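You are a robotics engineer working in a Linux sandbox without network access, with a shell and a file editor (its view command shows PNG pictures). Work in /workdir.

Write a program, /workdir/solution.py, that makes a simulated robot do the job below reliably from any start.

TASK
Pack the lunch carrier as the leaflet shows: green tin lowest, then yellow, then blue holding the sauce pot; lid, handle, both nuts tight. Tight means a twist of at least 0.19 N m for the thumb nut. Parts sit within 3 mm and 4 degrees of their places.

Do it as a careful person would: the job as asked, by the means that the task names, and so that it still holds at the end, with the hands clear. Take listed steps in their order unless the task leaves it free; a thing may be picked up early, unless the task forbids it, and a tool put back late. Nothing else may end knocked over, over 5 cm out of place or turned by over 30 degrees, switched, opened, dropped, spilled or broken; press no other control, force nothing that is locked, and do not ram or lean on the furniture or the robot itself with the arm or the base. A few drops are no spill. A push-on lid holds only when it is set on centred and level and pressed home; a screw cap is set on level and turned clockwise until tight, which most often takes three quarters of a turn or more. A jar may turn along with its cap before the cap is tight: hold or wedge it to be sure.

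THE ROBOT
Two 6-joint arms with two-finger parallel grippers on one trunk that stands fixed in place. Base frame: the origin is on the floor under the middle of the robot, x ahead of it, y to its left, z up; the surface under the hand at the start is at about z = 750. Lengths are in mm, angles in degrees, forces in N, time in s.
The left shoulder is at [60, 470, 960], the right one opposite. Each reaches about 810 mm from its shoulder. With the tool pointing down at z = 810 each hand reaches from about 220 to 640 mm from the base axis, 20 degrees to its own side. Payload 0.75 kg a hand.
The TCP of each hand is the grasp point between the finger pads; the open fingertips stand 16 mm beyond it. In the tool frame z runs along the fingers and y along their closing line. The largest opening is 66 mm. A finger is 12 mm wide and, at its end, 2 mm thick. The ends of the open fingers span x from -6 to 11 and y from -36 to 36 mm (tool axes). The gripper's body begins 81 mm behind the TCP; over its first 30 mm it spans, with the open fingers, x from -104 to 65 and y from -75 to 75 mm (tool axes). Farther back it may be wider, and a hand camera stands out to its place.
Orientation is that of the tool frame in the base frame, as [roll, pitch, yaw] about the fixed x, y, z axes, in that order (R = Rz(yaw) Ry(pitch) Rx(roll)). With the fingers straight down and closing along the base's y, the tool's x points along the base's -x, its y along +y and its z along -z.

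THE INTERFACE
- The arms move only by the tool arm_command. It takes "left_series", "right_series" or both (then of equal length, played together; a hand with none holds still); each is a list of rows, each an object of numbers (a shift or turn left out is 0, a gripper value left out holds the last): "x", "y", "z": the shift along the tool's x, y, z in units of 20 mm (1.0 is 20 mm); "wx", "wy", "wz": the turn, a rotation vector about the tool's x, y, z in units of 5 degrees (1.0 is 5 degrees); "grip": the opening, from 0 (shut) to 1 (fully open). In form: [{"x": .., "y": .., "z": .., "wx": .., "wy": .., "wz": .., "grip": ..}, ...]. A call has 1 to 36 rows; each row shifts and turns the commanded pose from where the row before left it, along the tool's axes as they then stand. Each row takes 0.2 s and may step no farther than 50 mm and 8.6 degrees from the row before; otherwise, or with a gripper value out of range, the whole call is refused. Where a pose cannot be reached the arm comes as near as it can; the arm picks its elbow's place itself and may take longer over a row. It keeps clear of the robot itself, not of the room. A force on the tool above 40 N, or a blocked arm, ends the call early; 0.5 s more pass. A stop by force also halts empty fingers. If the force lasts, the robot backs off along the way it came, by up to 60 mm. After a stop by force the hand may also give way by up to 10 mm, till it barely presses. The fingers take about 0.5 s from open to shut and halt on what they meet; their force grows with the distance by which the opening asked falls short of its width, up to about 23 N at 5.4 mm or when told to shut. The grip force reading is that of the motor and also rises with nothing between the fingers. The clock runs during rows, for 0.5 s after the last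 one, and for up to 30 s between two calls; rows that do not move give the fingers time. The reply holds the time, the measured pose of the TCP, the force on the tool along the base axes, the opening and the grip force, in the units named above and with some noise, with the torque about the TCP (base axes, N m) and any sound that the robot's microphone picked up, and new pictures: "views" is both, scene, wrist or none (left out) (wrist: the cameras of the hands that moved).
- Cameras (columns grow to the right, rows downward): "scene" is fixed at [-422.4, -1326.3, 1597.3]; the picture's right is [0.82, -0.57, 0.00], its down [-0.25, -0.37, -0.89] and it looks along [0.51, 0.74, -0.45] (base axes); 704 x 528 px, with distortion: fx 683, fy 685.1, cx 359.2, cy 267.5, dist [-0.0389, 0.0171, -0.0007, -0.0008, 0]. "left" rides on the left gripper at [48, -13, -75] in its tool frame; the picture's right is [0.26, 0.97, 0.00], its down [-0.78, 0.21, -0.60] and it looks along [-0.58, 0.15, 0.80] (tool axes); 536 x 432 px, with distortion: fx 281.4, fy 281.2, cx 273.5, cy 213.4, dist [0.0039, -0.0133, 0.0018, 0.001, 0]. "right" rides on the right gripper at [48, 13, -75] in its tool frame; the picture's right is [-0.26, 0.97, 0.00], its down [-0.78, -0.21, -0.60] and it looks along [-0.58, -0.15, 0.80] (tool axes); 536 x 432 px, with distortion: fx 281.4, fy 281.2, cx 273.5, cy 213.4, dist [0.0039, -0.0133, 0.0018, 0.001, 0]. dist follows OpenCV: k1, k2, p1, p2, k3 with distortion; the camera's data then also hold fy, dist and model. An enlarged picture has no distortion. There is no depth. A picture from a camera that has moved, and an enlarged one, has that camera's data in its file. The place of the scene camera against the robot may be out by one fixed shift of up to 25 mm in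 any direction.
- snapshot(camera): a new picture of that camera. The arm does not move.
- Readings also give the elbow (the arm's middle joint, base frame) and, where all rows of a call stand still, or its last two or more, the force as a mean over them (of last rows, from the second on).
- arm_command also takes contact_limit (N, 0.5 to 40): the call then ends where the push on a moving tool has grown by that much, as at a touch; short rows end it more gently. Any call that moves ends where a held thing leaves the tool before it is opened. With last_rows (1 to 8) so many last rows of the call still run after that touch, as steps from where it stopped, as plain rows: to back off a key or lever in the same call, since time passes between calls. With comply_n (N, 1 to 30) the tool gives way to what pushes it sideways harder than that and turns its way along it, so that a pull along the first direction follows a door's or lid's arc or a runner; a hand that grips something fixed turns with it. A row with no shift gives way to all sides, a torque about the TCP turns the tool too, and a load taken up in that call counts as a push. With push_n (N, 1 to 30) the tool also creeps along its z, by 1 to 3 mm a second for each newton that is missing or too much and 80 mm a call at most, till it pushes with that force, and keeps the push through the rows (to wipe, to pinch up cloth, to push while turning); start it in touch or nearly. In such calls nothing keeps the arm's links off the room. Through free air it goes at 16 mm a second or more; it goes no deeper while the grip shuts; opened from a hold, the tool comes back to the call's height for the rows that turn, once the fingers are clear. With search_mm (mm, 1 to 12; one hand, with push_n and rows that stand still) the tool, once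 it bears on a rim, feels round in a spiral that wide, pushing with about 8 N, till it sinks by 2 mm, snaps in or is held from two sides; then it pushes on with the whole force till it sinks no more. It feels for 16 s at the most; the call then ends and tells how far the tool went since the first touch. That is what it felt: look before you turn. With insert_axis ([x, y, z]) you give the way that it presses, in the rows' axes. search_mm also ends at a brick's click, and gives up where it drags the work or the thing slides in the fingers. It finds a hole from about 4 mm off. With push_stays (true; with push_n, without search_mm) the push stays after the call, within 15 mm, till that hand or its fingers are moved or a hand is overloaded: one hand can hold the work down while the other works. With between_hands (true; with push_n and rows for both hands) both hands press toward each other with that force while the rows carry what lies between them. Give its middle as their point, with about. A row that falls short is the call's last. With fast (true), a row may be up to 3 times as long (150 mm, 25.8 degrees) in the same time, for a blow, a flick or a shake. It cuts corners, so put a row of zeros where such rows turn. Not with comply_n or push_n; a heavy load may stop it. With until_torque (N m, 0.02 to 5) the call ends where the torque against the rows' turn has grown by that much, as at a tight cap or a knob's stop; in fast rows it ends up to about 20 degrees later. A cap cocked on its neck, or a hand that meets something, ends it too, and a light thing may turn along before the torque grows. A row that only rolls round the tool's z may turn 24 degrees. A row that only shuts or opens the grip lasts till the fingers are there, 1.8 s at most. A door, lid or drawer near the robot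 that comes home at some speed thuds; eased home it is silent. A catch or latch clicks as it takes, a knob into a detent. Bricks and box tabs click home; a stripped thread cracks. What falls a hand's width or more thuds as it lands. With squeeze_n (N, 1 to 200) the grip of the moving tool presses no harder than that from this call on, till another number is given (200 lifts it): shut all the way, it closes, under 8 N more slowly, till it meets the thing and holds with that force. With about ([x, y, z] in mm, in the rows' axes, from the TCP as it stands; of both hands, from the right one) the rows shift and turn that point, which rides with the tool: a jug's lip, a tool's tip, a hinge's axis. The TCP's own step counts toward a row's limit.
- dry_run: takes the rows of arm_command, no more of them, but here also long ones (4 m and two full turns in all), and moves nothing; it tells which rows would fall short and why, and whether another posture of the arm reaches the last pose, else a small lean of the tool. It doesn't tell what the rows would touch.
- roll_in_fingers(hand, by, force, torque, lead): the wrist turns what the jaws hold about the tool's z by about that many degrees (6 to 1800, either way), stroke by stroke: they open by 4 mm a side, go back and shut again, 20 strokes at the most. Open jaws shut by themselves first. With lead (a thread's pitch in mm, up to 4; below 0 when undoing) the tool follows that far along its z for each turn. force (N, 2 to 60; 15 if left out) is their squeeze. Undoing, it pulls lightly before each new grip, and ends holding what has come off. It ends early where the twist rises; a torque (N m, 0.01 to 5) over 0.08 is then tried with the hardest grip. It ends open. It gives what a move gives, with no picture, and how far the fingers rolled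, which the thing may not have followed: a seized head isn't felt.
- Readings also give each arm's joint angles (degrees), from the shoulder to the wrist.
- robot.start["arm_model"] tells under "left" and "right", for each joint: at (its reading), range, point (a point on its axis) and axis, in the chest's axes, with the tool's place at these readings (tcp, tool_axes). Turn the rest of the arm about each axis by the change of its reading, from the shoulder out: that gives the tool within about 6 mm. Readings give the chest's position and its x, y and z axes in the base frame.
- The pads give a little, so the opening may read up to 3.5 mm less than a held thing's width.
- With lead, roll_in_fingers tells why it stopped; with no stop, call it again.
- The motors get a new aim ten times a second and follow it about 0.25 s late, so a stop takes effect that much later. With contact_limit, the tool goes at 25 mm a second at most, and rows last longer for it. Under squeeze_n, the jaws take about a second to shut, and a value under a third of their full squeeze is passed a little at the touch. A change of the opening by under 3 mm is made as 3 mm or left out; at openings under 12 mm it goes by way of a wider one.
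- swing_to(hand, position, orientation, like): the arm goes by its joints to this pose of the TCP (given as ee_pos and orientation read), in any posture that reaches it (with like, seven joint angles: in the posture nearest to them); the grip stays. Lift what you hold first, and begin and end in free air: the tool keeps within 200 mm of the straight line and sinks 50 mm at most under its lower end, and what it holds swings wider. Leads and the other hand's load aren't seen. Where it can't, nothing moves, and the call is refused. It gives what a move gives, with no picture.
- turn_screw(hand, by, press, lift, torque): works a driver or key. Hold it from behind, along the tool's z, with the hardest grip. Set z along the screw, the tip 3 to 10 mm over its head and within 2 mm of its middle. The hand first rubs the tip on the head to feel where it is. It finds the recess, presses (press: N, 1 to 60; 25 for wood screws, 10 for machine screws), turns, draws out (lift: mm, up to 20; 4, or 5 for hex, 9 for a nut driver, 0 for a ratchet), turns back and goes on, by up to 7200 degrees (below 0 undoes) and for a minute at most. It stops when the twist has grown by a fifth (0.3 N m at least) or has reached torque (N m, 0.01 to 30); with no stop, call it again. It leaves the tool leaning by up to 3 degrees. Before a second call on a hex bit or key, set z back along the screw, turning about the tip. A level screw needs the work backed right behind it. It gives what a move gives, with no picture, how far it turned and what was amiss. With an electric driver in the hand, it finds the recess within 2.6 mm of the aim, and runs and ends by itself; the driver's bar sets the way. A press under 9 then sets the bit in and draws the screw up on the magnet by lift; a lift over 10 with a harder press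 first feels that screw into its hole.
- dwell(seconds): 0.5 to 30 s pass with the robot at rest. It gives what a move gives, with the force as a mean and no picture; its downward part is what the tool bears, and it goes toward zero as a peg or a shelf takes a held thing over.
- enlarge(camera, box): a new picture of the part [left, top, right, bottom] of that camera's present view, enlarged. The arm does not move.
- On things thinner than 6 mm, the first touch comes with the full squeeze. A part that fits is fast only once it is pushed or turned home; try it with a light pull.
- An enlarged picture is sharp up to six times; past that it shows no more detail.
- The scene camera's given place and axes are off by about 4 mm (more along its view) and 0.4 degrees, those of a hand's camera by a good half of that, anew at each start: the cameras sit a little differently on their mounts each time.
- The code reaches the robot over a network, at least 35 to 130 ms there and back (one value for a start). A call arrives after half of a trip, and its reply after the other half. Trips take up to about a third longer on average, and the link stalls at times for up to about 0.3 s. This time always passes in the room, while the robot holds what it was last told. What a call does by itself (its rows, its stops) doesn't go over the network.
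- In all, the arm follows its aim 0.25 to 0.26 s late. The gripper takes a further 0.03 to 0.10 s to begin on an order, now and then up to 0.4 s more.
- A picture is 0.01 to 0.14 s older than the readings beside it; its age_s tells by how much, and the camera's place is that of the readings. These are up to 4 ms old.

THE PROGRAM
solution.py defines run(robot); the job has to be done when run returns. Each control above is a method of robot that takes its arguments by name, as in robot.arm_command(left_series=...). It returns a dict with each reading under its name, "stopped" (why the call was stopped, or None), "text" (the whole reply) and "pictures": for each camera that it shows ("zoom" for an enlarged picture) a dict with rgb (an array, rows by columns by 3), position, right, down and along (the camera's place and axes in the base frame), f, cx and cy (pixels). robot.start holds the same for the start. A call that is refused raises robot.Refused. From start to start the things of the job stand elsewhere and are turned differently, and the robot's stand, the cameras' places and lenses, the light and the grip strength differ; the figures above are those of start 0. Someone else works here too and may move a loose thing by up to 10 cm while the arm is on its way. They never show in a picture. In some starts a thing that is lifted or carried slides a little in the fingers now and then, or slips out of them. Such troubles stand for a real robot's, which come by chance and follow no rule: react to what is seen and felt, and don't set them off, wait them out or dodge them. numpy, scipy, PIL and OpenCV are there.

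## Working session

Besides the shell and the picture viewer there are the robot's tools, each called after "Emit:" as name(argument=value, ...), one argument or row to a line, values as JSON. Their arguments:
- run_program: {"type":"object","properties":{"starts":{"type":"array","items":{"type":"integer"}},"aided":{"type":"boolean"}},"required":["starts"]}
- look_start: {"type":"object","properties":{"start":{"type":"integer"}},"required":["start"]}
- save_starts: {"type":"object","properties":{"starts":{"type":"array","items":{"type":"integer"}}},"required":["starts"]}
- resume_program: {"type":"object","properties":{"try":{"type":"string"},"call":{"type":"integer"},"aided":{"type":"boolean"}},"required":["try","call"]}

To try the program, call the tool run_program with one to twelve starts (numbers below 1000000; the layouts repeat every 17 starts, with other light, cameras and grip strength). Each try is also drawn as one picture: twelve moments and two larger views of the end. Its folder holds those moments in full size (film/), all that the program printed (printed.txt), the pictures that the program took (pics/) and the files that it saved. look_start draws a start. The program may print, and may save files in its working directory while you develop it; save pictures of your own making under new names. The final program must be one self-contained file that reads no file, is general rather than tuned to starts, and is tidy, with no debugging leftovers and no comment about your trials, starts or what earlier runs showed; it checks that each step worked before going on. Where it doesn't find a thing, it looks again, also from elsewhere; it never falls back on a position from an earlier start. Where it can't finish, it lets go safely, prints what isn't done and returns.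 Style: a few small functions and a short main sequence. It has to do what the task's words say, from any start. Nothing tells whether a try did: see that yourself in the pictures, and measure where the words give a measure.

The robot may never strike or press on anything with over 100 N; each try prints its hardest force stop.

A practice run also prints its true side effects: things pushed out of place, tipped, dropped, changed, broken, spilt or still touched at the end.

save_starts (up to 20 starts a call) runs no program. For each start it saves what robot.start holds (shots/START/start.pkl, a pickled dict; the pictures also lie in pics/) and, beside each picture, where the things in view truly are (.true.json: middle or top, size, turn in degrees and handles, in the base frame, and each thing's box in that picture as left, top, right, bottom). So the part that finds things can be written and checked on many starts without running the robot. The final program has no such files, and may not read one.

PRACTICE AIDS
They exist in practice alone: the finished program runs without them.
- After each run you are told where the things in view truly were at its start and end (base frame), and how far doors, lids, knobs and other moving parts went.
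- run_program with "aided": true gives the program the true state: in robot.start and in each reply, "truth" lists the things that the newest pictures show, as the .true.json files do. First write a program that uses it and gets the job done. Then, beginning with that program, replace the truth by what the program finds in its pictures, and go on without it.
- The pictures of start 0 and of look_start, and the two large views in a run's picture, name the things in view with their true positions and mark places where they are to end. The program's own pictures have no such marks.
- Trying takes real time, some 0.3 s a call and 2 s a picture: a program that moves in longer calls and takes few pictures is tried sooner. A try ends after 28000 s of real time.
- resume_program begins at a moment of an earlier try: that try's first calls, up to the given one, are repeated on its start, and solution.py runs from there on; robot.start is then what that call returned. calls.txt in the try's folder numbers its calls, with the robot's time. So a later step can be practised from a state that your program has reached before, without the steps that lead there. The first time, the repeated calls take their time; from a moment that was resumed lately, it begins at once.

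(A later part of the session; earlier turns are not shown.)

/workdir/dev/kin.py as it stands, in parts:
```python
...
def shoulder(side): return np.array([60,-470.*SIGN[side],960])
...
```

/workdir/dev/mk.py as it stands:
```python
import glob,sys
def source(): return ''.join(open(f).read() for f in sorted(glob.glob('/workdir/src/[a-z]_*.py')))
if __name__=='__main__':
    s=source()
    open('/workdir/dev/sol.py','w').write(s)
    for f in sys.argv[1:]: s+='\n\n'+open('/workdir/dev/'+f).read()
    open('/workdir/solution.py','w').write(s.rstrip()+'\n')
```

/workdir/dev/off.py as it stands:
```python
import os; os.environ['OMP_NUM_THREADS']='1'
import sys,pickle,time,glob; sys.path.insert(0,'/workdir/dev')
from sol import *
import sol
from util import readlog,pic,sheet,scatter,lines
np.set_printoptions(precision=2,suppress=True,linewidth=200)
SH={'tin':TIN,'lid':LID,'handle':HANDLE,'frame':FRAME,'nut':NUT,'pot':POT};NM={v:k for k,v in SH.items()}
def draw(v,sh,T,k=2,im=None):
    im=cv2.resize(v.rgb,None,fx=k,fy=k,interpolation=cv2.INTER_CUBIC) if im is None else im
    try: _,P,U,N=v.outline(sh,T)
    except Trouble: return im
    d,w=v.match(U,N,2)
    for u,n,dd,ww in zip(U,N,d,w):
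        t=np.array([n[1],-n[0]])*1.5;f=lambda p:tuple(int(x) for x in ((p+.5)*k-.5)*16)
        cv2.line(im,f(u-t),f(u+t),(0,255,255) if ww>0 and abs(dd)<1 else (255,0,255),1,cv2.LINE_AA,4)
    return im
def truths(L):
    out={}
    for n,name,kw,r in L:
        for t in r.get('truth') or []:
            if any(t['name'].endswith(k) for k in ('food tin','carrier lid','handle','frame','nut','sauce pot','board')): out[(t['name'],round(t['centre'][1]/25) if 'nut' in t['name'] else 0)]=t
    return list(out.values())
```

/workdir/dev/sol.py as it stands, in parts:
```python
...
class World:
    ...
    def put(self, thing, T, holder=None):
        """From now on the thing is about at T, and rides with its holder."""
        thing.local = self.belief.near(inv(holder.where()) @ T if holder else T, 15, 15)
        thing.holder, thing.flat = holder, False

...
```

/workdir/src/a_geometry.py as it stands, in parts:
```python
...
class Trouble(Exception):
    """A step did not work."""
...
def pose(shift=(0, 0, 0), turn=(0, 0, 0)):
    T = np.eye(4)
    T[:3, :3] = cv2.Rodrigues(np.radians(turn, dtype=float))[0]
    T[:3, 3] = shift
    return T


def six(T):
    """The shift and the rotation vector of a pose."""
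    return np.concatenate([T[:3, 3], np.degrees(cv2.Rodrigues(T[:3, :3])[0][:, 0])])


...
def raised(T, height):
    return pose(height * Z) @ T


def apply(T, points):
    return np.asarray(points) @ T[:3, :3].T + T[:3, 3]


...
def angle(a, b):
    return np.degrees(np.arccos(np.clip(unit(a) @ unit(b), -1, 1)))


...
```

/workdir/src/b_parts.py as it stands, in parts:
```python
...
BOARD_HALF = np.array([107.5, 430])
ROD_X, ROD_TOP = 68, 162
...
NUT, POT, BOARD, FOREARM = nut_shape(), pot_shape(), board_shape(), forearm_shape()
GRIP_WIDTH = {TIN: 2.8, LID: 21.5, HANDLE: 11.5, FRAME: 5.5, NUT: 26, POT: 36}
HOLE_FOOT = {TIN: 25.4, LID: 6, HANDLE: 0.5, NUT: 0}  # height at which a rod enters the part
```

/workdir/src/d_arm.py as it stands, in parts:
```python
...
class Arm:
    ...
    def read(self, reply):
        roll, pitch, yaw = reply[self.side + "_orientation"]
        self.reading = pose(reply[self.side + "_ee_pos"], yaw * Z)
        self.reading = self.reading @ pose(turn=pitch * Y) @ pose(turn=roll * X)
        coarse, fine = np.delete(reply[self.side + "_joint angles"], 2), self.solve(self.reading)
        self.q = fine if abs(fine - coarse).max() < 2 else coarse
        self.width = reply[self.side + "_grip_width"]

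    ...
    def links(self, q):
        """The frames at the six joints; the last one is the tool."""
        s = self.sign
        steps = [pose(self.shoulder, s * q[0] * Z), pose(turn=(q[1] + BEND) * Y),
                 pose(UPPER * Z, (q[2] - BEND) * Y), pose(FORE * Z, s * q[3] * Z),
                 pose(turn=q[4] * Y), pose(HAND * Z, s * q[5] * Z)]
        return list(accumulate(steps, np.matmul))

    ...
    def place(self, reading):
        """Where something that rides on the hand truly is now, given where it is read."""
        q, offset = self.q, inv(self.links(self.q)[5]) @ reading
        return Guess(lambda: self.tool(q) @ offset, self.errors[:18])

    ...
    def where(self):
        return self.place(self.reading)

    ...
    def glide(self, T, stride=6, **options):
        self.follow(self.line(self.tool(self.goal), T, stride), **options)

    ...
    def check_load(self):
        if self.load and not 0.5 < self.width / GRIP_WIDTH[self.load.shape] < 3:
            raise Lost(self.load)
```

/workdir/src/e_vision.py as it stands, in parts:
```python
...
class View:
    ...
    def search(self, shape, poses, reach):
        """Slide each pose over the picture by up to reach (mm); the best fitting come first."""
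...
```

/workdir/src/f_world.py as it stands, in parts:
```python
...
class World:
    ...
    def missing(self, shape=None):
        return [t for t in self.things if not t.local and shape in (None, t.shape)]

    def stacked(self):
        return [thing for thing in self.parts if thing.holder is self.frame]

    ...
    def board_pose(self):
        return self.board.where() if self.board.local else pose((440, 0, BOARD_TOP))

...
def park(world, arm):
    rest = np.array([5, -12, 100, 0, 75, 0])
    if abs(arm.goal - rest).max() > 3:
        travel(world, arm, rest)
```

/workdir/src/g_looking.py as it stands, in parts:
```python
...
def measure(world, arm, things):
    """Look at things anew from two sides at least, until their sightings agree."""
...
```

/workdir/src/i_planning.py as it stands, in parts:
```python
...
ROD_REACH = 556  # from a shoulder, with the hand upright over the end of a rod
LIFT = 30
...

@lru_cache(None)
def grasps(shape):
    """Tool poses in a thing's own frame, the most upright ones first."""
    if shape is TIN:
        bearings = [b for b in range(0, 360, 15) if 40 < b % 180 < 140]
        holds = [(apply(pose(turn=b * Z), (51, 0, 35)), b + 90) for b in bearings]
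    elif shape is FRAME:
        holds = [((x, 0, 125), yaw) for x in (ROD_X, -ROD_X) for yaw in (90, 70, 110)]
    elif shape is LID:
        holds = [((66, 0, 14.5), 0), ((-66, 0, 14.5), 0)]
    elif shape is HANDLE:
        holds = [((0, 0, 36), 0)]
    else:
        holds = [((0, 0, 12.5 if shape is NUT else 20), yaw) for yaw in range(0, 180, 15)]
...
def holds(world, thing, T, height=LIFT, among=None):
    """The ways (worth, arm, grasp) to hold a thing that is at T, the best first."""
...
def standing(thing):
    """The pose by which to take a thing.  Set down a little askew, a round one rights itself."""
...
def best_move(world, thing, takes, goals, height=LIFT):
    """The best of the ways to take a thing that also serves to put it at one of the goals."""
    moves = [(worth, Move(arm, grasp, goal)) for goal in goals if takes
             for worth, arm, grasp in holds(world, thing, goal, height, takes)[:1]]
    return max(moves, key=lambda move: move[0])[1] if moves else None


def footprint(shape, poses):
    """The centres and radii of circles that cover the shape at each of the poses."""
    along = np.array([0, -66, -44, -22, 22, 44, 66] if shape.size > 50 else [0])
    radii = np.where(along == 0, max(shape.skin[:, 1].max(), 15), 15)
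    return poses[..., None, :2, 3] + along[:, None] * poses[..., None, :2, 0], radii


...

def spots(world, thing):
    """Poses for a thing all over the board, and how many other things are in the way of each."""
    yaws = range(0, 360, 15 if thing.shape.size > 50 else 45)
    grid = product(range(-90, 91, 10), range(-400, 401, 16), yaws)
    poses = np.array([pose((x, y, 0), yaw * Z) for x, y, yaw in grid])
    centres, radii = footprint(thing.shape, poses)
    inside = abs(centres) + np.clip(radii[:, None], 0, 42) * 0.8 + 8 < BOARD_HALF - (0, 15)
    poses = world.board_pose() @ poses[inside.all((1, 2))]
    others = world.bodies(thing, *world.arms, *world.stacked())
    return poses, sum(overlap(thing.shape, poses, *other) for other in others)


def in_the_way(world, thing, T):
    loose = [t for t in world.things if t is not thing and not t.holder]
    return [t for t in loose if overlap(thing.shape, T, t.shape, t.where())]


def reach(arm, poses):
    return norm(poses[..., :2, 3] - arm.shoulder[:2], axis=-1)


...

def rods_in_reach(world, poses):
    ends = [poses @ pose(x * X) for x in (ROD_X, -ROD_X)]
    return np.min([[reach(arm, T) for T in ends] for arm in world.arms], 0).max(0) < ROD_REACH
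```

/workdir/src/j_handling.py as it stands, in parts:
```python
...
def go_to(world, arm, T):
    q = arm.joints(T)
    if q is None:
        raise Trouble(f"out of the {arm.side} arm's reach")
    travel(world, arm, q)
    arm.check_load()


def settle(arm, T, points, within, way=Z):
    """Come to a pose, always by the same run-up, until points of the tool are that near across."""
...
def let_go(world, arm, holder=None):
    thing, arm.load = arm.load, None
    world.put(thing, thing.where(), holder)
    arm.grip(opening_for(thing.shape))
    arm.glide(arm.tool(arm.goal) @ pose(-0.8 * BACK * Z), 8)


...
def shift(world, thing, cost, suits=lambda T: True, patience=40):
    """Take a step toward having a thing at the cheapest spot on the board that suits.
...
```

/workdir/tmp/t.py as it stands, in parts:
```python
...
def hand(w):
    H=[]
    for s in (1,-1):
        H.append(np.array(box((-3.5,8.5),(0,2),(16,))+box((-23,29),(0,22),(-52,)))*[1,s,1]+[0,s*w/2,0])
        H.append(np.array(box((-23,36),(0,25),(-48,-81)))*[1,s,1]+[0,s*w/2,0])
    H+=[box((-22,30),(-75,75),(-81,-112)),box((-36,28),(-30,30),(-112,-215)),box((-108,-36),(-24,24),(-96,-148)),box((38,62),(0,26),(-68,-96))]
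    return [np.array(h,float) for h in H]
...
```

```bash
cd /workdir; cat > src/k_job.py <<'E'
# ------------------------------------------------------------------------------- the job

SEATS = {"green tin": 5.6, "yellow tin": 44.6, "blue tin": 83.6, "sauce pot": 90,
         "lid": 121.5, "handle": 141.5, "nut": 149.5}  # heights over the foot of the frame
HOVER = 30


def seats(world, part):
    """The poses in the frame at which a part may end."""
    height = SEATS[part.name]
    if part.shape is not NUT:
        return [pose(height * Z, yaw * Z) for yaw in range(0, 360, 90 if part.shape is POT else 180)]
    taken = [np.sign(thing.local()[0, 3]) for thing in world.stacked() if thing.shape is NUT]
    return [pose((end * ROD_X, 0, height), yaw * Z)
            for end in (1, -1) if end not in taken for yaw in range(0, 360, 60)]


def entry_height(part):
    """How far above its seat a part meets the rods, or the pot the rim of its tin."""
    return 40 if part.shape is POT else ROD_TOP - SEATS[part.name] - HOLE_FOOT[part.shape]


def bring_frame_in_reach(world):
    """Take a step toward having the frame where each rod can be reached from straight above."""
    def cost(poses, crowd):
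        farther = np.max([reach(arm, poses) for arm in world.arms], 0)
        return 100 * ~rods_in_reach(world, poses, 4) + crowd + farther / 150

    if not shift(world, world.frame, cost):
        raise Trouble("no place for the frame within reach")


def plan_fitting(world, part):
    """The move that puts a part on; or None, after a step that makes such a move possible."""
    goals, height = [world.frame.where() @ seat for seat in seats(world, part)], entry_height(part)
    ways = [(0, arm, grasp) for arm in world.arms for grasp in grasps(part.shape)
            if part.shape is not NUT or angle(grasp[:3, 2], -Z) < 1]
    if angle(part.where()[:3, 2], Z) < (20 if part.shape.size > 50 else 6):
        takes = holds(world, part, standing(part), LIFT, ways)
        move = best_move(world, part, takes, goals, height + HOVER)
        if move:
            return move
    gives = sum((holds(world, part, goal, height + HOVER, ways) for goal in goals), [])
    arms = {hold[1] for hold in gives[:1] + holds(world, part, standing(part))[:1]}

    def cost(poses, crowd):
        return crowd + sum(np.maximum(reach(arm, poses), 520) for arm in arms) / 100

    if not (gives and shift(world, part, cost, lambda T: holds(world, part, T, LIFT, gives))):
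        raise Trouble(f"no way to bring the {part.name} to the frame")
    return None


def tool_for(world, part, seat, height):
    """The tool pose that holds a part at a height above its seat."""
    return world.frame.where() @ raised(seat, height) @ inv(part.local())


def off_seat(world, part, seat):
    """How far a part is beside its seat, how far above it, and how much it is tilted."""
    T = inv(world.frame.where() @ seat) @ part.where()
    points = np.outer((1, -1), X) * ROD_X * (part.shape.size > 50)
    return norm((apply(T, points) - points)[:, :2], axis=1).max(), T[2, 3], angle(T[:3, 2], Z)


def line_up(world, arm, part, seat):
    """Hold a part just over the ends of the rods, as seen by the other hand."""
    entry = entry_height(part)
    arm.glide(tool_for(world, part, seat, entry + 14))
    measure(world, arm.other, [part, world.frame])
    holes = apply(part.local(), np.outer((1, -1), X) * ROD_X * (part.shape.size > 50))
    settle(arm, tool_for(world, part, seat, entry + 2), holes, 0.5)
    arm.check_load()


def lower(world, arm, part, seat, start):
    """Let a part down onto its seat, keeping to the line of the rods, and let go."""
    for height in np.linspace(start, 6, int(start / 30) + 2)[1:]:
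        arm.glide(tool_for(world, part, seat, height), 4, learn=0.6)
    arm.glide(tool_for(world, part, seat, -2), 3, learn=0)
    let_go(world, arm, world.frame)


def slide_on(world, arm, part, seat):
    """Thread a part on the rods; the other hand sees whether they have gone in."""
    inside = entry_height(part) - 10
    for _ in range(5):
        line_up(world, arm, part, seat)
        arm.glide(tool_for(world, part, seat, inside), 3, learn=0)
        if look(world, arm.other, part):
            _, height, tilt = off_seat(world, part, seat)
            if height + ROD_X * np.radians(tilt) < inside + 6:
                return lower(world, arm, part, seat, inside)
    raise Trouble(f"the {part.name} does not go on the rods")


def fit_part(world, part):
    """Take one step toward having the part in its place."""
    if world.missing():
        return search(world)
    if not rods_in_reach(world, world.frame.where(), 0) and not world.stacked():
        return bring_frame_in_reach(world)
    move = plan_fitting(world, part)
    if move:
        seat = inv(world.frame.where()) @ move.goal
        pick(world, part, move)
        go_to(world, move.arm, tool_for(world, part, seat, entry_height(part) + HOVER))
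        slide_on(world, move.arm, part, seat)


E
python - <<'E'
s=open('/workdir/src/i_planning.py').read()
s=s.replace("def rods_in_reach(world, poses):","def rods_in_reach(world, poses, spare):").replace("    return np.min([[reach(arm, T) for T in ends] for arm in world.arms], 0).max(0) < ROD_REACH","    nearer = np.min([[reach(arm, T) for T in ends] for arm in world.arms], 0)\n    return nearer.max(0) < ROD_REACH - spare")
s=s.replace("poses[..., :2, 3] - arm.shoulder[:2]","poses[..., :2, 3] - apply(arm.seat(), arm.shoulder)[:2]")
s=s.replace('''def spots(world, thing):
    """Poses for a thing all over the board, and how many other things are in the way of each."""
    yaws = range(0, 360, 15 if thing.shape.size > 50 else 45)
    grid = product(range(-90, 91, 10), range(-400, 401, 16), yaws)
    poses = np.array([pose((x, y, 0), yaw * Z) for x, y, yaw in grid])
    centres, radii = footprint(thing.shape, poses)
    inside = abs(centres) + np.clip(radii[:, None], 0, 42) * 0.8 + 8 < BOARD_HALF - (0, 15)
    poses = world.board_pose() @ poses[inside.all((1, 2))]
''','''@lru_cache(None)
def board_grid(shape):
    yaws = range(0, 360, 15 if shape.size > 50 else 45)
    grid = product(range(-80, 81, 8), range(-400, 401, 16), yaws)
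    poses = np.array([pose((x, y, 0), yaw * Z) for x, y, yaw in grid])
    centres, radii = footprint(shape, poses)
    return poses[(abs(centres) + 0.6 * radii[:, None] < BOARD_HALF - (8, 25)).all((1, 2))]


def spots(world, thing):
    """Poses for a thing all over the board, and how many other things are in the way of each."""
    poses = world.board_pose() @ board_grid(thing.shape)
''')
open('/workdir/src/i_planning.py','w').write(s)
E
python dev/mk.py; cat > dev/mock.py <<'E'
# kinematic dry run of the planner on the true layouts
import sys; sys.path.insert(0,'/workdir/dev')
from off import *
import json
def layout(s):
    seen={}
    for f in glob.glob(f'/workdir/shots/{s}/pics/*.true.json'):
        d=json.load(open(f))
        for t in (d if isinstance(d,list) else d.get('things',d)): seen[(t['name'],tuple(t['centre']))]=t
    return list(seen.values())
def follow(a,path,learn=1,**k): a.q=a.goal=path[-1];a.reading=a.links(a.q)[5];a.rows=getattr(a,'rows',0)+len(path)
def grip(a,o,**k): a.opening=o;a.width=o
def check(a):
    if a.load: a.width=GRIP_WIDTH[a.load.shape]
Arm.follow=follow;Arm.grip=grip;Arm.check_load=check
def look(w,a,t,reach=0): t.sights+=1;return True
sol.look=look
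out=[]
_pick=sol.pick
def pick(w,t,m):
    out.append('%s:%s%d>(%d,%d,%d)'%(t.name.split()[0],m.arm.side[0],angle(m.grasp[:3,2],-Z),*six(m.goal)[[0,1,5]]) if m.goal[2,3]<760 else '%s:%s%d'%(t.name.split()[0].upper(),m.arm.side[0],angle(m.grasp[:3,2],-Z)));_pick(w,t,m)
sol.pick=pick
if hasattr(sol,'screw_on'): sol.screw_on=sol.slide_on
jig=float(os.environ.get('JIG',0))
for s in map(int,sys.argv[1:]):
    rng=np.random.default_rng(s);t0=time.time();st=pickle.load(open(f'/workdir/shots/{s%17}/start.pkl','rb'));w=World(type('R',(),{'start':st}));out.clear()
    TT=layout(s%17);b=[t for t in TT if 'bamboo' in t['name']][0];w.put(w.board,pose([*b['centre'][:2],758],(b['yaw']+90)*Z))
    for a in w.arms: w.belief.x[a.errors[12:15]]=rng.normal(0,5,3)*(s>16)
    for t in TT:
        for th in w.missing():
            if t['name'].replace(' food','').endswith(th.name) and 'pitcher' not in t['name']:
                T=pose(t['centre'],t['tilt']*np.sign(t['centre'][0]-b['centre'][0])*Y)@pose(-t['size'][2]/2*Z,t['yaw']*Z);w.put(th,T);break
    if jig:
        th=w.things[rng.integers(9)]
        for _ in range(50):
            T=pose(np.r_[rng.uniform(-jig,jig,2),0])@th.where()
            if not in_the_way(w,th,T) and abs(T[0,3]-b['centre'][0])<115: w.put(th,T);break
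    try:
        for a in w.arms: park(w,a)
        for part in w.parts:
            for k in range(8):
                if part.holder is w.frame: break
                fit_part(w,part)
            else: raise Trouble('too many')
    except Trouble as e: out.append('!!! %s'%e)
    print(s,len(out),' '.join(out),'| %.0fs'%(time.time()-t0),flush=True)
E
(python dev/mock.py 0 1 2 3 4 5 6 7 8 > tmp/a.txt 2>&1 &  python dev/mock.py 9 10 11 12 13 14 15 16 > tmp/b.txt 2>&1; wait); cat tmp/a.txt tmp/b.txt
```

```text
0 10 handle:r0>(545,-183,-104) frame:r15>(417,-7,-90) GREEN:l0 YELLOW:r0 BLUE:l0 SAUCE:l15 LID:r0 HANDLE:r15 NUT:r0 !!! no clear way for the left arm | 11s
1 10 handle:r0>(557,-261,-105) frame:r15>(425,-2,-91) GREEN:l0 YELLOW:r0 BLUE:l0 SAUCE:l15 LID:r0 HANDLE:r15 NUT:r0 !!! no clear way for the left arm | 10s
2 9 handle:l15>(421,174,-104) frame:l15>(425,-1,-89) GREEN:l0 YELLOW:r0 BLUE:l0 SAUCE:l15 LID:r0 HANDLE:l15 !!! no clear way for the left arm | 9s
3 3 frame:l0>(361,2,90) GREEN:l0 !!! the right hand finds no place to look from | 2s
4 10 yellow:r0>(554,-300,-120) frame:r15>(482,-188,-90) green:l15>(530,20,-90) GREEN:r30 YELLOW:r0 blue:l15>(530,20,-75) BLUE:r30 sauce:l30>(498,-12,-90) SAUCE:r15 !!! no way to bring the lid to the frame | 27s
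5 11 frame:l0>(411,70,-135) GREEN:l0 YELLOW:r30 BLUE:l0 SAUCE:l0 LID:r15 HANDLE:l44 nut:r15>(307,-10,-45) NUT:l0 nut:r30>(307,-42,-45) NUT:l0 | 16s
6 13 yellow:r0>(600,-382,-104) frame:r15>(504,-238,-90) green:l0>(520,82,-90) GREEN:r44 YELLOW:r0 blue:l0>(512,98,74) BLUE:r44 sauce:l15>(464,50,180) sauce:l15>(464,50,180) SAUCE:r30 LID:r0 HANDLE:r0 !!! no way to bring the nut to the frame | 24s
7 3 frame:l15>(429,-3,-90) GREEN:l0 !!! the right hand finds no place to look from | 2s
8 4 handle:l15>(447,192,-104) frame:l15>(431,0,-90) GREEN:l0 !!! the right hand finds no place to look from | 2s
9 7 frame:r0>(411,-32,-60) GREEN:l15 YELLOW:r0 BLUE:l15 SAUCE:r0 LID:r0 !!! no clear way for the left arm | 8s
10 6 handle:r30>(497,-64,-105) frame:l0>(395,65,-121) GREEN:l0 YELLOW:r15 BLUE:l0 !!! the right hand finds no place to look from | 7s
11 13 frame:l0>(469,114,-135) GREEN:l0 yellow:r0>(389,-78,-104) YELLOW:l15 BLUE:l0 SAUCE:l0 LID:r30 handle:r30>(365,50,-90) HANDLE:r44 nut:r30>(365,-14,-45) NUT:l0 nut:r0>(365,-14,-135) NUT:l0 | 19s
12 7 yellow:l30>(543,420,-120) frame:l30>(431,-124,-75) green:l0>(479,52,45) GREEN:r44 YELLOW:l44 BLUE:l44 !!! no way to bring the sauce pot to the frame | 22s
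13 7 frame:r0>(411,-18,-60) GREEN:l15 YELLOW:r0 BLUE:l0 sauce:l0>(315,78,135) SAUCE:l15 !!! no clear way for the left arm | 8s
14 11 handle:l0>(444,194,-76) frame:l15>(425,19,-105) GREEN:l0 YELLOW:r15 BLUE:l0 SAUCE:l15 LID:r0 HANDLE:l15 nut:r44>(509,-206,134) NUT:r0 !!! no way to bring the nut to the frame | 22s
15 11 frame:r30>(381,156,-90) GREEN:l15 YELLOW:r44 BLUE:l0 SAUCE:l15 LID:r30 HANDLE:l30 nut:r0>(365,-4,45) NUT:l0 nut:r0>(365,-4,-45) NUT:l0 | 15s
16 11 frame:r0>(431,-109,-60) handle:l0>(469,210,-166) green:l0>(458,50,149) GREEN:r15 YELLOW:r0 BLUE:l44 sauce:l0>(410,51,89) SAUCE:r15 LID:r0 HANDLE:l44 !!! no way to bring the nut to the frame | 18s
```

```bash
cd /workdir && ls && wc -l src/*.py dev/*.py && cat src/a_geometry.py src/b_parts.py
```

```text
dev
pics
runs
shots
solution.py
src
start0
tmp
   157 src/a_geometry.py
    88 src/b_parts.py
    65 src/c_belief.py
   158 src/d_arm.py
   158 src/e_vision.py
   130 src/f_world.py
    90 src/g_looking.py
   185 src/h_finding.py
   133 src/i_planning.py
    92 src/j_handling.py
   110 src/k_job.py
   258 dev/all0.py
    39 dev/base0.py
    32 dev/fitdims.py
    51 dev/kin.py
    15 dev/log.py
     7 dev/mk.py
    46 dev/mock.py
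    22 dev/off.py
    24 dev/quick.py
  1366 dev/sol.py
    10 dev/t_survey.py
    38 dev/util.py
   130 dev/vis0.py
  3404 total
"""Pack the lunch carrier: three tins, the sauce pot, the lid, the handle and two nuts.

The hand cameras find each part by fitting its edges.  The same sightings tell how far the
arms truly are from their readings.  One hand sets a part on while the other one watches.
Lengths are in mm, angles in degrees, and poses are 4 x 4 matrices.
"""
from collections import namedtuple
from contextlib import contextmanager
from functools import cached_property, lru_cache
from itertools import accumulate, combinations, islice, product

import cv2
import numpy as np
from numpy.linalg import inv, norm
from scipy.linalg import cho_factor, cho_solve
from scipy.spatial import ConvexHull


class Trouble(Exception):
    """A step did not work."""


# ------------------------------------------------------------------------------ geometry

X, Y, Z = np.eye(3)


def pose(shift=(0, 0, 0), turn=(0, 0, 0)):
    T = np.eye(4)
    T[:3, :3] = cv2.Rodrigues(np.radians(turn, dtype=float))[0]
    T[:3, 3] = shift
    return T


def six(T):
    """The shift and the rotation vector of a pose."""
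    return np.concatenate([T[:3, 3], np.degrees(cv2.Rodrigues(T[:3, :3])[0][:, 0])])


def nudged(T, step):
    return T @ pose(step[:3], step[3:])


def raised(T, height):
    return pose(height * Z) @ T


def apply(T, points):
    return np.asarray(points) @ T[:3, :3].T + T[:3, 3]


def unit(v):
    return v / (norm(v, axis=-1, keepdims=True) + 1e-12)


def angle(a, b):
    return np.degrees(np.arccos(np.clip(unit(a) @ unit(b), -1, 1)))


def swung(T, a, b, pivot):
    """The pose turned about a pivot by the shortest turn that takes direction a to b."""
    return pose(pivot, unit(np.cross(a, b)) * angle(a, b)) @ pose(-pivot) @ T


def ring(radius, z, x=0, count=24):
    a = np.arange(count) * 2 * np.pi / count
    return np.c_[x + radius * np.cos(a), radius * np.sin(a), np.full(count, float(z))]


class Shape:
    """Convex solids, which hide and block, and the edges and round wires seen in a picture."""

    def __init__(self):
        self.solids = []
        self.skin = np.zeros((0, 3))
        self.wires = np.zeros((0, 7))  # point, direction, radius signed by the side it shows

    def solid(self, corners):
        self.solids.append(np.unique(ConvexHull(corners).equations.round(4), axis=0))

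    def lump(self, corners):
        """A solid that is only to be avoided, not looked for."""
        corners = np.array(list(corners), float)
        self.solid(corners)
        far = [(a + b) / 2 for a, b in combinations(corners, 2) if norm(a - b) > 60]
        self.skin = np.unique([*self.skin, *corners, *far], axis=0)
        return self

    def wire(self, points, directions, radius):
        for side in {radius, -radius}:
            self.wires = np.r_[self.wires, np.c_[points, directions, [side] * len(points)]]
        if radius < 7:
            around = np.resize([X, Y, -X, -Y, Z], points.shape)
            self.skin = np.r_[self.skin, points + radius * around]
        return self

    def circle(self, radius, z, x=0, thick=0):
        points = ring(radius, z, x, 72 if radius > 30 else 36 if radius > 6 else 12)
        return self.wire(points, np.cross(Z, points - x * X) / radius, thick)

    def line(self, a, b, thick=0):
        a, b = np.array([a, b], float)
        count = int(norm(b - a) / 4 + 1)
        points = a + np.outer((np.arange(count) + 0.5) / count, b - a)
        return self.wire(points, [unit(b - a)] * count, thick)

    def drum(self, radius, z0, z1, x=0):
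        self.solid(np.r_[ring(radius, z0, x), ring(radius, z1, x)])
        return self.line((x, 0, z0), (x, 0, z1), radius)

    def slab(self, outline, z0, z1, closed=True):
        low, high = (np.c_[outline, [z] * len(outline)] for z in (z0, z1))
        self.solid(np.r_[low, high])
        for i in range(len(outline)):
            self.line(low[i], high[i])
            if closed or i:
                self.line(low[i - 1], low[i]).line(high[i - 1], high[i])
        return self

    def edges(self, eye):
        """Points on the edges and on the outlines of the wires, and their directions."""
        point, direction, radius = self.wires[:, :3], self.wires[:, 3:6], self.wires[:, 6:]
        across = np.cross(direction, eye - point)
        near = np.minimum(abs(radius) / (norm(across, axis=1, keepdims=True) + 1e-9), 1)
        across = unit(across)
        out = near * abs(radius) * np.cross(across, direction)
        out += np.sqrt(1 - near ** 2) * radius * across
        return point + out * (near < 0.85), direction

    def hides(self, points, eye, grow):
        """Which points lie behind the solids, these being grown by a margin."""
        hidden = np.zeros(len(points), bool)
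        for planes in self.solids:
            b = planes[:, :3] @ eye[:, None] + planes[:, 3:] - grow
            a = planes[:, :3] @ points.T + planes[:, 3:] - grow
            maybe = ~((a > 0) & (b > 0)).any(0)
            if b.max() > 0 and maybe.any():
                a = a[:, maybe]
                cut = a / (a - b + 1e-12)
                hidden[maybe] |= np.where(a > 0, cut, 0).max(0) < np.where(b > 0, cut, 1).min(0)
        return hidden

    @cached_property
    def middle(self):
        return (self.skin.min(0) + self.skin.max(0)) / 2

    @cached_property
    def size(self):
        return norm(self.skin - self.middle, axis=1).max()

    def gap(self, T, cloud, limit=40):
        """About how far the solids, at pose T, are from a cloud of points; at most the limit."""
        near = cloud[norm(cloud - apply(T, self.middle), axis=1) < self.size + limit]
        near = apply(inv(T), near).T
        return min((p[:, :3] @ near + p[:, 3:]).max(0).min(initial=limit) for p in self.solids)


# ----------------------------------------------------------------------------- the parts

BOARD_TOP = 758
BOARD_HALF = np.array([107.5, 430])
ROD_X, ROD_TOP = 68, 162


def oblong(x0, x1, half, corner=0):
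    end = [(x1 - corner, -half), (x1, corner - half), (x1, half - corner), (x1 - corner, half)]
    return np.array([(x0, -half), *(end if corner else end[1:3]), (x0, half)])


def tin_shape():
    shape = Shape().drum(51.8, 4.5, 40).circle(50.9, 41.6, thick=1.15).circle(51.8, 4.5)
    for end in (1, -1):
        shape.slab(end * oblong(50, 78.9, 11, 4.45), 25.4, 34.9, closed=False)
        shape.circle(4.1, 34.9, end * ROD_X)
    return shape


def lid_shape():
    shape = Shape().drum(51.9, 5.2, 8.7).circle(51.9, 5.2).circle(51.9, 8.7)
    for end in (1, -1):
        shape.slab(end * oblong(51, 78.9, 11, 4.45), 6, 20).circle(4.05, 20, end * ROD_X)
    return shape


def handle_shape():
    shape = Shape().slab(oblong(-78.9, 78.9, 9.8), 0.5, 8).line((-18, 0, 39.5), (18, 0, 39.5), 5.9)
    shape.solid([(x, y, z + 39.5) for x in (-32, 32) for y, z, _ in ring(5.9, 0)])
    for end in (1, -1):
        shape.circle(3.8, 8, end * ROD_X).drum(5.9, 8, 30, end * 29)
    return shape


def frame_shape():
    shape = Shape().drum(55.8, 0.5, 5.6).circle(55.8, 0.5).circle(55.8, 5.6)
    for end in (1, -1):
        shape.slab(end * oblong(54, 77.4, 10.9), 0.5, 5.5, closed=False)
        shape.drum(3, 6, ROD_TOP - 1, end * ROD_X).circle(2, ROD_TOP, end * ROD_X)
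    return shape


def nut_shape():
    shape = Shape().drum(13, 3.7, 13.5).circle(12.3, 14).circle(12.3, 3.7).circle(3.4, 14)
    return shape.drum(7, 0, 3.7).circle(7, 0).circle(3.4, 0)


def pot_shape():
    shape = Shape().drum(18, 16.3, 22.5).circle(17.9, 23).circle(18, 16.3)
    return shape.drum(16.7, 1, 16.3).circle(16, 0.1)


def board_shape():
    shape = Shape()
    corners = np.c_[oblong(-BOARD_HALF[0], *BOARD_HALF), np.zeros(4)]
    for i in range(4):
        shape.line(corners[i - 1], corners[i])
    return shape


@lru_cache(None)
def hand_shape(opening):
    """Fingers, their rail, the wrist, the camera and the bracket opposite it."""
    shape = Shape()
    for side in (1, -1):
        tip, root = side * (opening / 2 + np.array([[0, 2], [0, 23]]))
        shape.lump([*product((-3.5, 8.5), tip, [16]), *product((-23, 29), root, [-52])])
        shape.lump(product((-23, 31), root, (-55, -81)))
    shape.lump(product((-22, 30), (-75, 75), (-81, -112)))
    shape.lump(product((-36, 36), (-32, 32), (-112, -235)))
    shape.lump(product((38, 62), (-26, 26), (-68, -96)))
    return shape.lump(product((-108, -36), (-24, 24), (-96, -148)))


def forearm_shape():
    shape = Shape()
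    for z in (-40, 70, 180):
        shape.lump(product((-40, 40), (-40, 40), (z, z + 110)))
    return shape


TIN, LID, HANDLE, FRAME = tin_shape(), lid_shape(), handle_shape(), frame_shape()
NUT, POT, BOARD, FOREARM = nut_shape(), pot_shape(), board_shape(), forearm_shape()
GRIP_WIDTH = {TIN: 2.8, LID: 21.5, HANDLE: 11.5, FRAME: 5.5, NUT: 26, POT: 36}
HOLE_FOOT = {TIN: 25.4, LID: 6, HANDLE: 0.5, NUT: 0}  # height at which a rod enters the part
```

```bash
cd /workdir && cat src/c_belief.py src/d_arm.py
```

```text
# ------------------------------------------------------------------------ what is known


class Guess:
    """A pose that depends on some of the unknowns; calling it gives its best value now."""

    def __init__(self, value, index=()):
        self.value, self.index = value, np.array(index, int)

    def __call__(self):
        return self.value()

    def __matmul__(self, other):
        return Guess(lambda: self() @ other(), np.union1d(self.index, other.index))


class Belief:
    """Robust least squares over the errors of the arms and the poses of the things."""

    def __init__(self):
        self.x, self.sigma, self.facts = np.zeros(0), np.zeros(0), []

    def unknowns(self, sigma):
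        self.x, self.sigma = np.r_[self.x, np.zeros(len(sigma))], np.r_[self.sigma, sigma]
        return np.arange(len(self.x) - len(sigma), len(self.x))

    def near(self, T, mm, degrees):
        """A new unknown pose, about that far from the given one."""
        index = self.unknowns([mm] * 3 + [degrees] * 3)
        return Guess(lambda: nudged(T, self.x[index]), index)

    def slopes(self, misfit, index):
        base, columns = misfit(), []
        for i in index:
            self.x[i] += 0.01
            columns.append((misfit() - base) / 0.01)
            self.x[i] -= 0.01
        return np.array(columns).T

    def equations(self):
        matrix, pull = np.diag(self.sigma ** -2), self.x / self.sigma ** 2
        for misfit, index, slopes in self.facts:
            error = misfit()
            weight = 1 / (1 + error @ error / 30)
            matrix[np.ix_(index, index)] += weight * slopes.T @ slopes
            pull[index] += weight * slopes.T @ error
        return cho_factor(matrix), pull

    def accept(self, misfit, index, surprise=40):
        """Take in a fact, given by its misfit in standard errors, unless it is too surprising."""
        slopes = np.zeros((len(misfit()), len(self.x)))
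        slopes[:, index] = self.slopes(misfit, index)
        spread = slopes @ cho_solve(self.equations()[0], slopes.T) + np.eye(len(slopes))
        if misfit() @ inv(spread) @ misfit() > surprise:
            return False
        self.facts.append([misfit, index, slopes[:, index]])
        for _ in range(12):
            step = cho_solve(*self.equations())
            self.x -= step
            if abs(step).max() < 0.05:
                break
            self.facts[-1][2] = self.slopes(misfit, index)
        return True


# ------------------------------------------------------------------------------ the arms

UPPER, BEND, FORE, HAND = 305.85, 11.23, 300, 199.7
LOWEST = np.array([-100, -70, 22, -165, 15, -172])
HIGHEST = np.array([100, 66, 150, 165, 122, 172])
LAG = np.array([0.1, 0.9, 0.3, 0.15, 0.22, 0.2])  # by which friction holds each joint back
OPEN = 66
ARM_DOUBT = [2, 2, 2, 3, 3, 3,  # joint zeros
             0.01, 1, 1, 1, 1, 1,  # sag of the joints under weight
             8, 8, 8, 1, 1, 1,  # seat of the arm on the trunk
             2, 2, 2, 0.3, 0.3, 0.3]  # seat of the camera on the hand


class Arm:
    def __init__(self, robot, side, belief):
        self.robot, self.side, self.belief = robot, side, belief
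        self.sign = 1 if side == "right" else -1
        self.shoulder = np.array([60, -470 * self.sign, 960])
        self.errors = belief.unknowns(ARM_DOUBT)
        self.other, self.load, self.opening, self.sights = None, None, OPEN, 0
        self.read(robot.start)
        self.restart()
        self.mount = inv(self.reading) @ camera_pose(robot.start["pictures"][side])
        self.gaze = swung(self.mount, self.mount[:3, 2], -self.mount[:3, 3], self.mount[:3, 3])

    def read(self, reply):
        roll, pitch, yaw = reply[self.side + "_orientation"]
        self.reading = pose(reply[self.side + "_ee_pos"], yaw * Z)
        self.reading = self.reading @ pose(turn=pitch * Y) @ pose(turn=roll * X)
        coarse, fine = np.delete(reply[self.side + "_joint angles"], 2), self.solve(self.reading)
        self.q = fine if abs(fine - coarse).max() < 2 else coarse
        self.width = reply[self.side + "_grip_width"]

    def restart(self):
        """Take it that the robot now aims at the pose that it reads."""
        self.aim, self.goal = self.reading, self.q
        self.way, self.bias, self.wobble = np.zeros(6), np.zeros(6), None

    def links(self, q):
        """The frames at the six joints; the last one is the tool."""
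        s = self.sign
        steps = [pose(self.shoulder, s * q[0] * Z), pose(turn=(q[1] + BEND) * Y),
                 pose(UPPER * Z, (q[2] - BEND) * Y), pose(FORE * Z, s * q[3] * Z),
                 pose(turn=q[4] * Y), pose(HAND * Z, s * q[5] * Z)]
        return list(accumulate(steps, np.matmul))

    def solve(self, T):
        """Joint angles for a tool pose; out of reach the arm comes out straight."""
        x, y, z = wrist = T[:3, 3] - HAND * T[:3, 2] - self.shoulder
        elbow = np.arccos(min(1, (wrist @ wrist - UPPER ** 2 - FORE ** 2) / (2 * UPPER * FORE)))
        lean = np.arctan2(np.hypot(x, y), z)
        lean -= np.arctan2(FORE * np.sin(elbow), UPPER + FORE * np.cos(elbow))
        yaw, lean, elbow = np.degrees([np.arctan2(y, x), lean, elbow])
        R = (pose(turn=yaw * Z) @ pose(turn=(lean + elbow) * Y)).T @ T
        a, b, c = np.degrees(np.arctan2([R[1, 2], np.hypot(*R[:2, 2]), R[2, 1]],
                                        [R[0, 2], R[2, 2], -R[2, 0]]))
        s = self.sign
        return np.array([s * yaw, lean - BEND, elbow + BEND, s * a, b, s * c])

    def slack(self, q):
        """By how much the joints truly stand beyond their readings."""
        x, links = self.belief.x[self.errors], np.array(self.links(q))
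        axes = links[range(6), :3, [2, 1, 1, 2, 1, 2]]
        weight = apply(links[5], (-15, 0, -110)) - links[:, :3, 3]
        lever = axes[:, 1] * weight[:, 0] - axes[:, 0] * weight[:, 1]
        return x[:6] + x[6:12] * lever / [500, 500, 300, 90, 90, 15]

    def seat(self):
        return nudged(pose(self.shoulder), self.belief.x[self.errors[12:18]]) @ pose(-self.shoulder)

    def tool(self, q):
        """Where the tool truly is at these joint readings."""
        return self.seat() @ self.links(q + self.slack(q))[5]

    def joints(self, T):
        """The joint readings at which the tool is truly at T, or None out of reach."""
        q = self.solve(inv(self.seat()) @ T)
        if q[2] < LOWEST[2] - 2:
            return None
        q = q - self.slack(q - self.slack(q))
        return q if (q > LOWEST).all() and (q < HIGHEST).all() else None

    def place(self, reading):
        """Where something that rides on the hand truly is now, given where it is read."""
        q, offset = self.q, inv(self.links(self.q)[5]) @ reading
        return Guess(lambda: self.tool(q) @ offset, self.errors[:18])

    @property
    def where(self):
        return self.place(self.reading)

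    def camera(self, picture):
        """Where a picture was taken.  All from one halt share the same small extra error."""
        self.wobble = self.wobble or self.belief.near(pose(), 0.3, 0.05)
        seat = Guess(lambda: nudged(pose(), self.belief.x[self.errors[18:]]), self.errors[18:])
        return self.place(camera_pose(picture)) @ seat @ self.wobble

    def bodies(self, q, opening):
        tool = self.tool(q)
        load = [(self.load.shape, tool @ self.load.local())] if self.load else []
        return [(hand_shape(round(opening)), tool), (FOREARM, self.links(q)[2]), *load]

    def call(self, name, **arguments):
        reply = getattr(self.robot, name)(**arguments)
        self.read(reply)
        self.other.read(reply)
        return reply

    def send(self, rows, **options):
        for first in range(0, len(rows), 36):
            series = {self.side + "_series": rows[first:first + 36]}
            reply = self.call("arm_command", **series, **options)
            if reply["stopped"] or "out of reach" in reply["text"]:
                self.restart()
                raise Trouble(f"the {self.side} arm stopped: {reply['stopped'] or 'out of reach'}")

    def follow(self, path, learn=1, **options):
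        """Go through joint angles, a row each, aiming ahead by what friction takes.

        A share (learn) of what is still missing at the end is made up for from then on.
        """
        rows = []
        for q in path:
            self.way = np.where(abs(q - self.goal) > 0.03, np.sign(q - self.goal), self.way)
            start, self.goal = self.aim, q
            step = six(inv(start) @ self.links(q + LAG * self.way + self.bias)[5])
            count = int(max(norm(step[:3]) / 48, norm(step[3:]) / 8.4)) + 1
            for i in range(count):
                aim = nudged(start, step * (i + 1) / count)
                row = six(inv(self.aim) @ aim) / [20, 20, 20, 5, 5, 5]
                rows.append(dict(zip(("x", "y", "z", "wx", "wy", "wz"), row.tolist())))
                self.aim = aim
        self.wobble = None
        self.send(rows + [{}], **options)
        self.bias = np.clip(self.bias + learn * (self.goal - self.q), -2, 2)

    def line(self, start, end, stride):
        """Joint angles along a straight line of the tool."""
        step = six(inv(start) @ end)
        count = int(max(norm(step[:3]), 3 * norm(step[3:])) / stride) + 1
        path = [self.joints(nudged(start, step * (i + 1) / count)) for i in range(count)]
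        if any(q is None for q in path):
            raise Trouble(f"out of the {self.side} arm's reach")
        return path

    def glide(self, T, stride=6, **options):
        self.follow(self.line(self.tool(self.goal), T, stride), **options)

    def grip(self, opening, **options):
        if opening != self.opening:
            self.opening = opening
            self.send([{"grip": opening / OPEN}], **options)

    def check_load(self):
        if self.load and not 0.5 < self.width / GRIP_WIDTH[self.load.shape] < 3:
            raise Lost(self.load)
```

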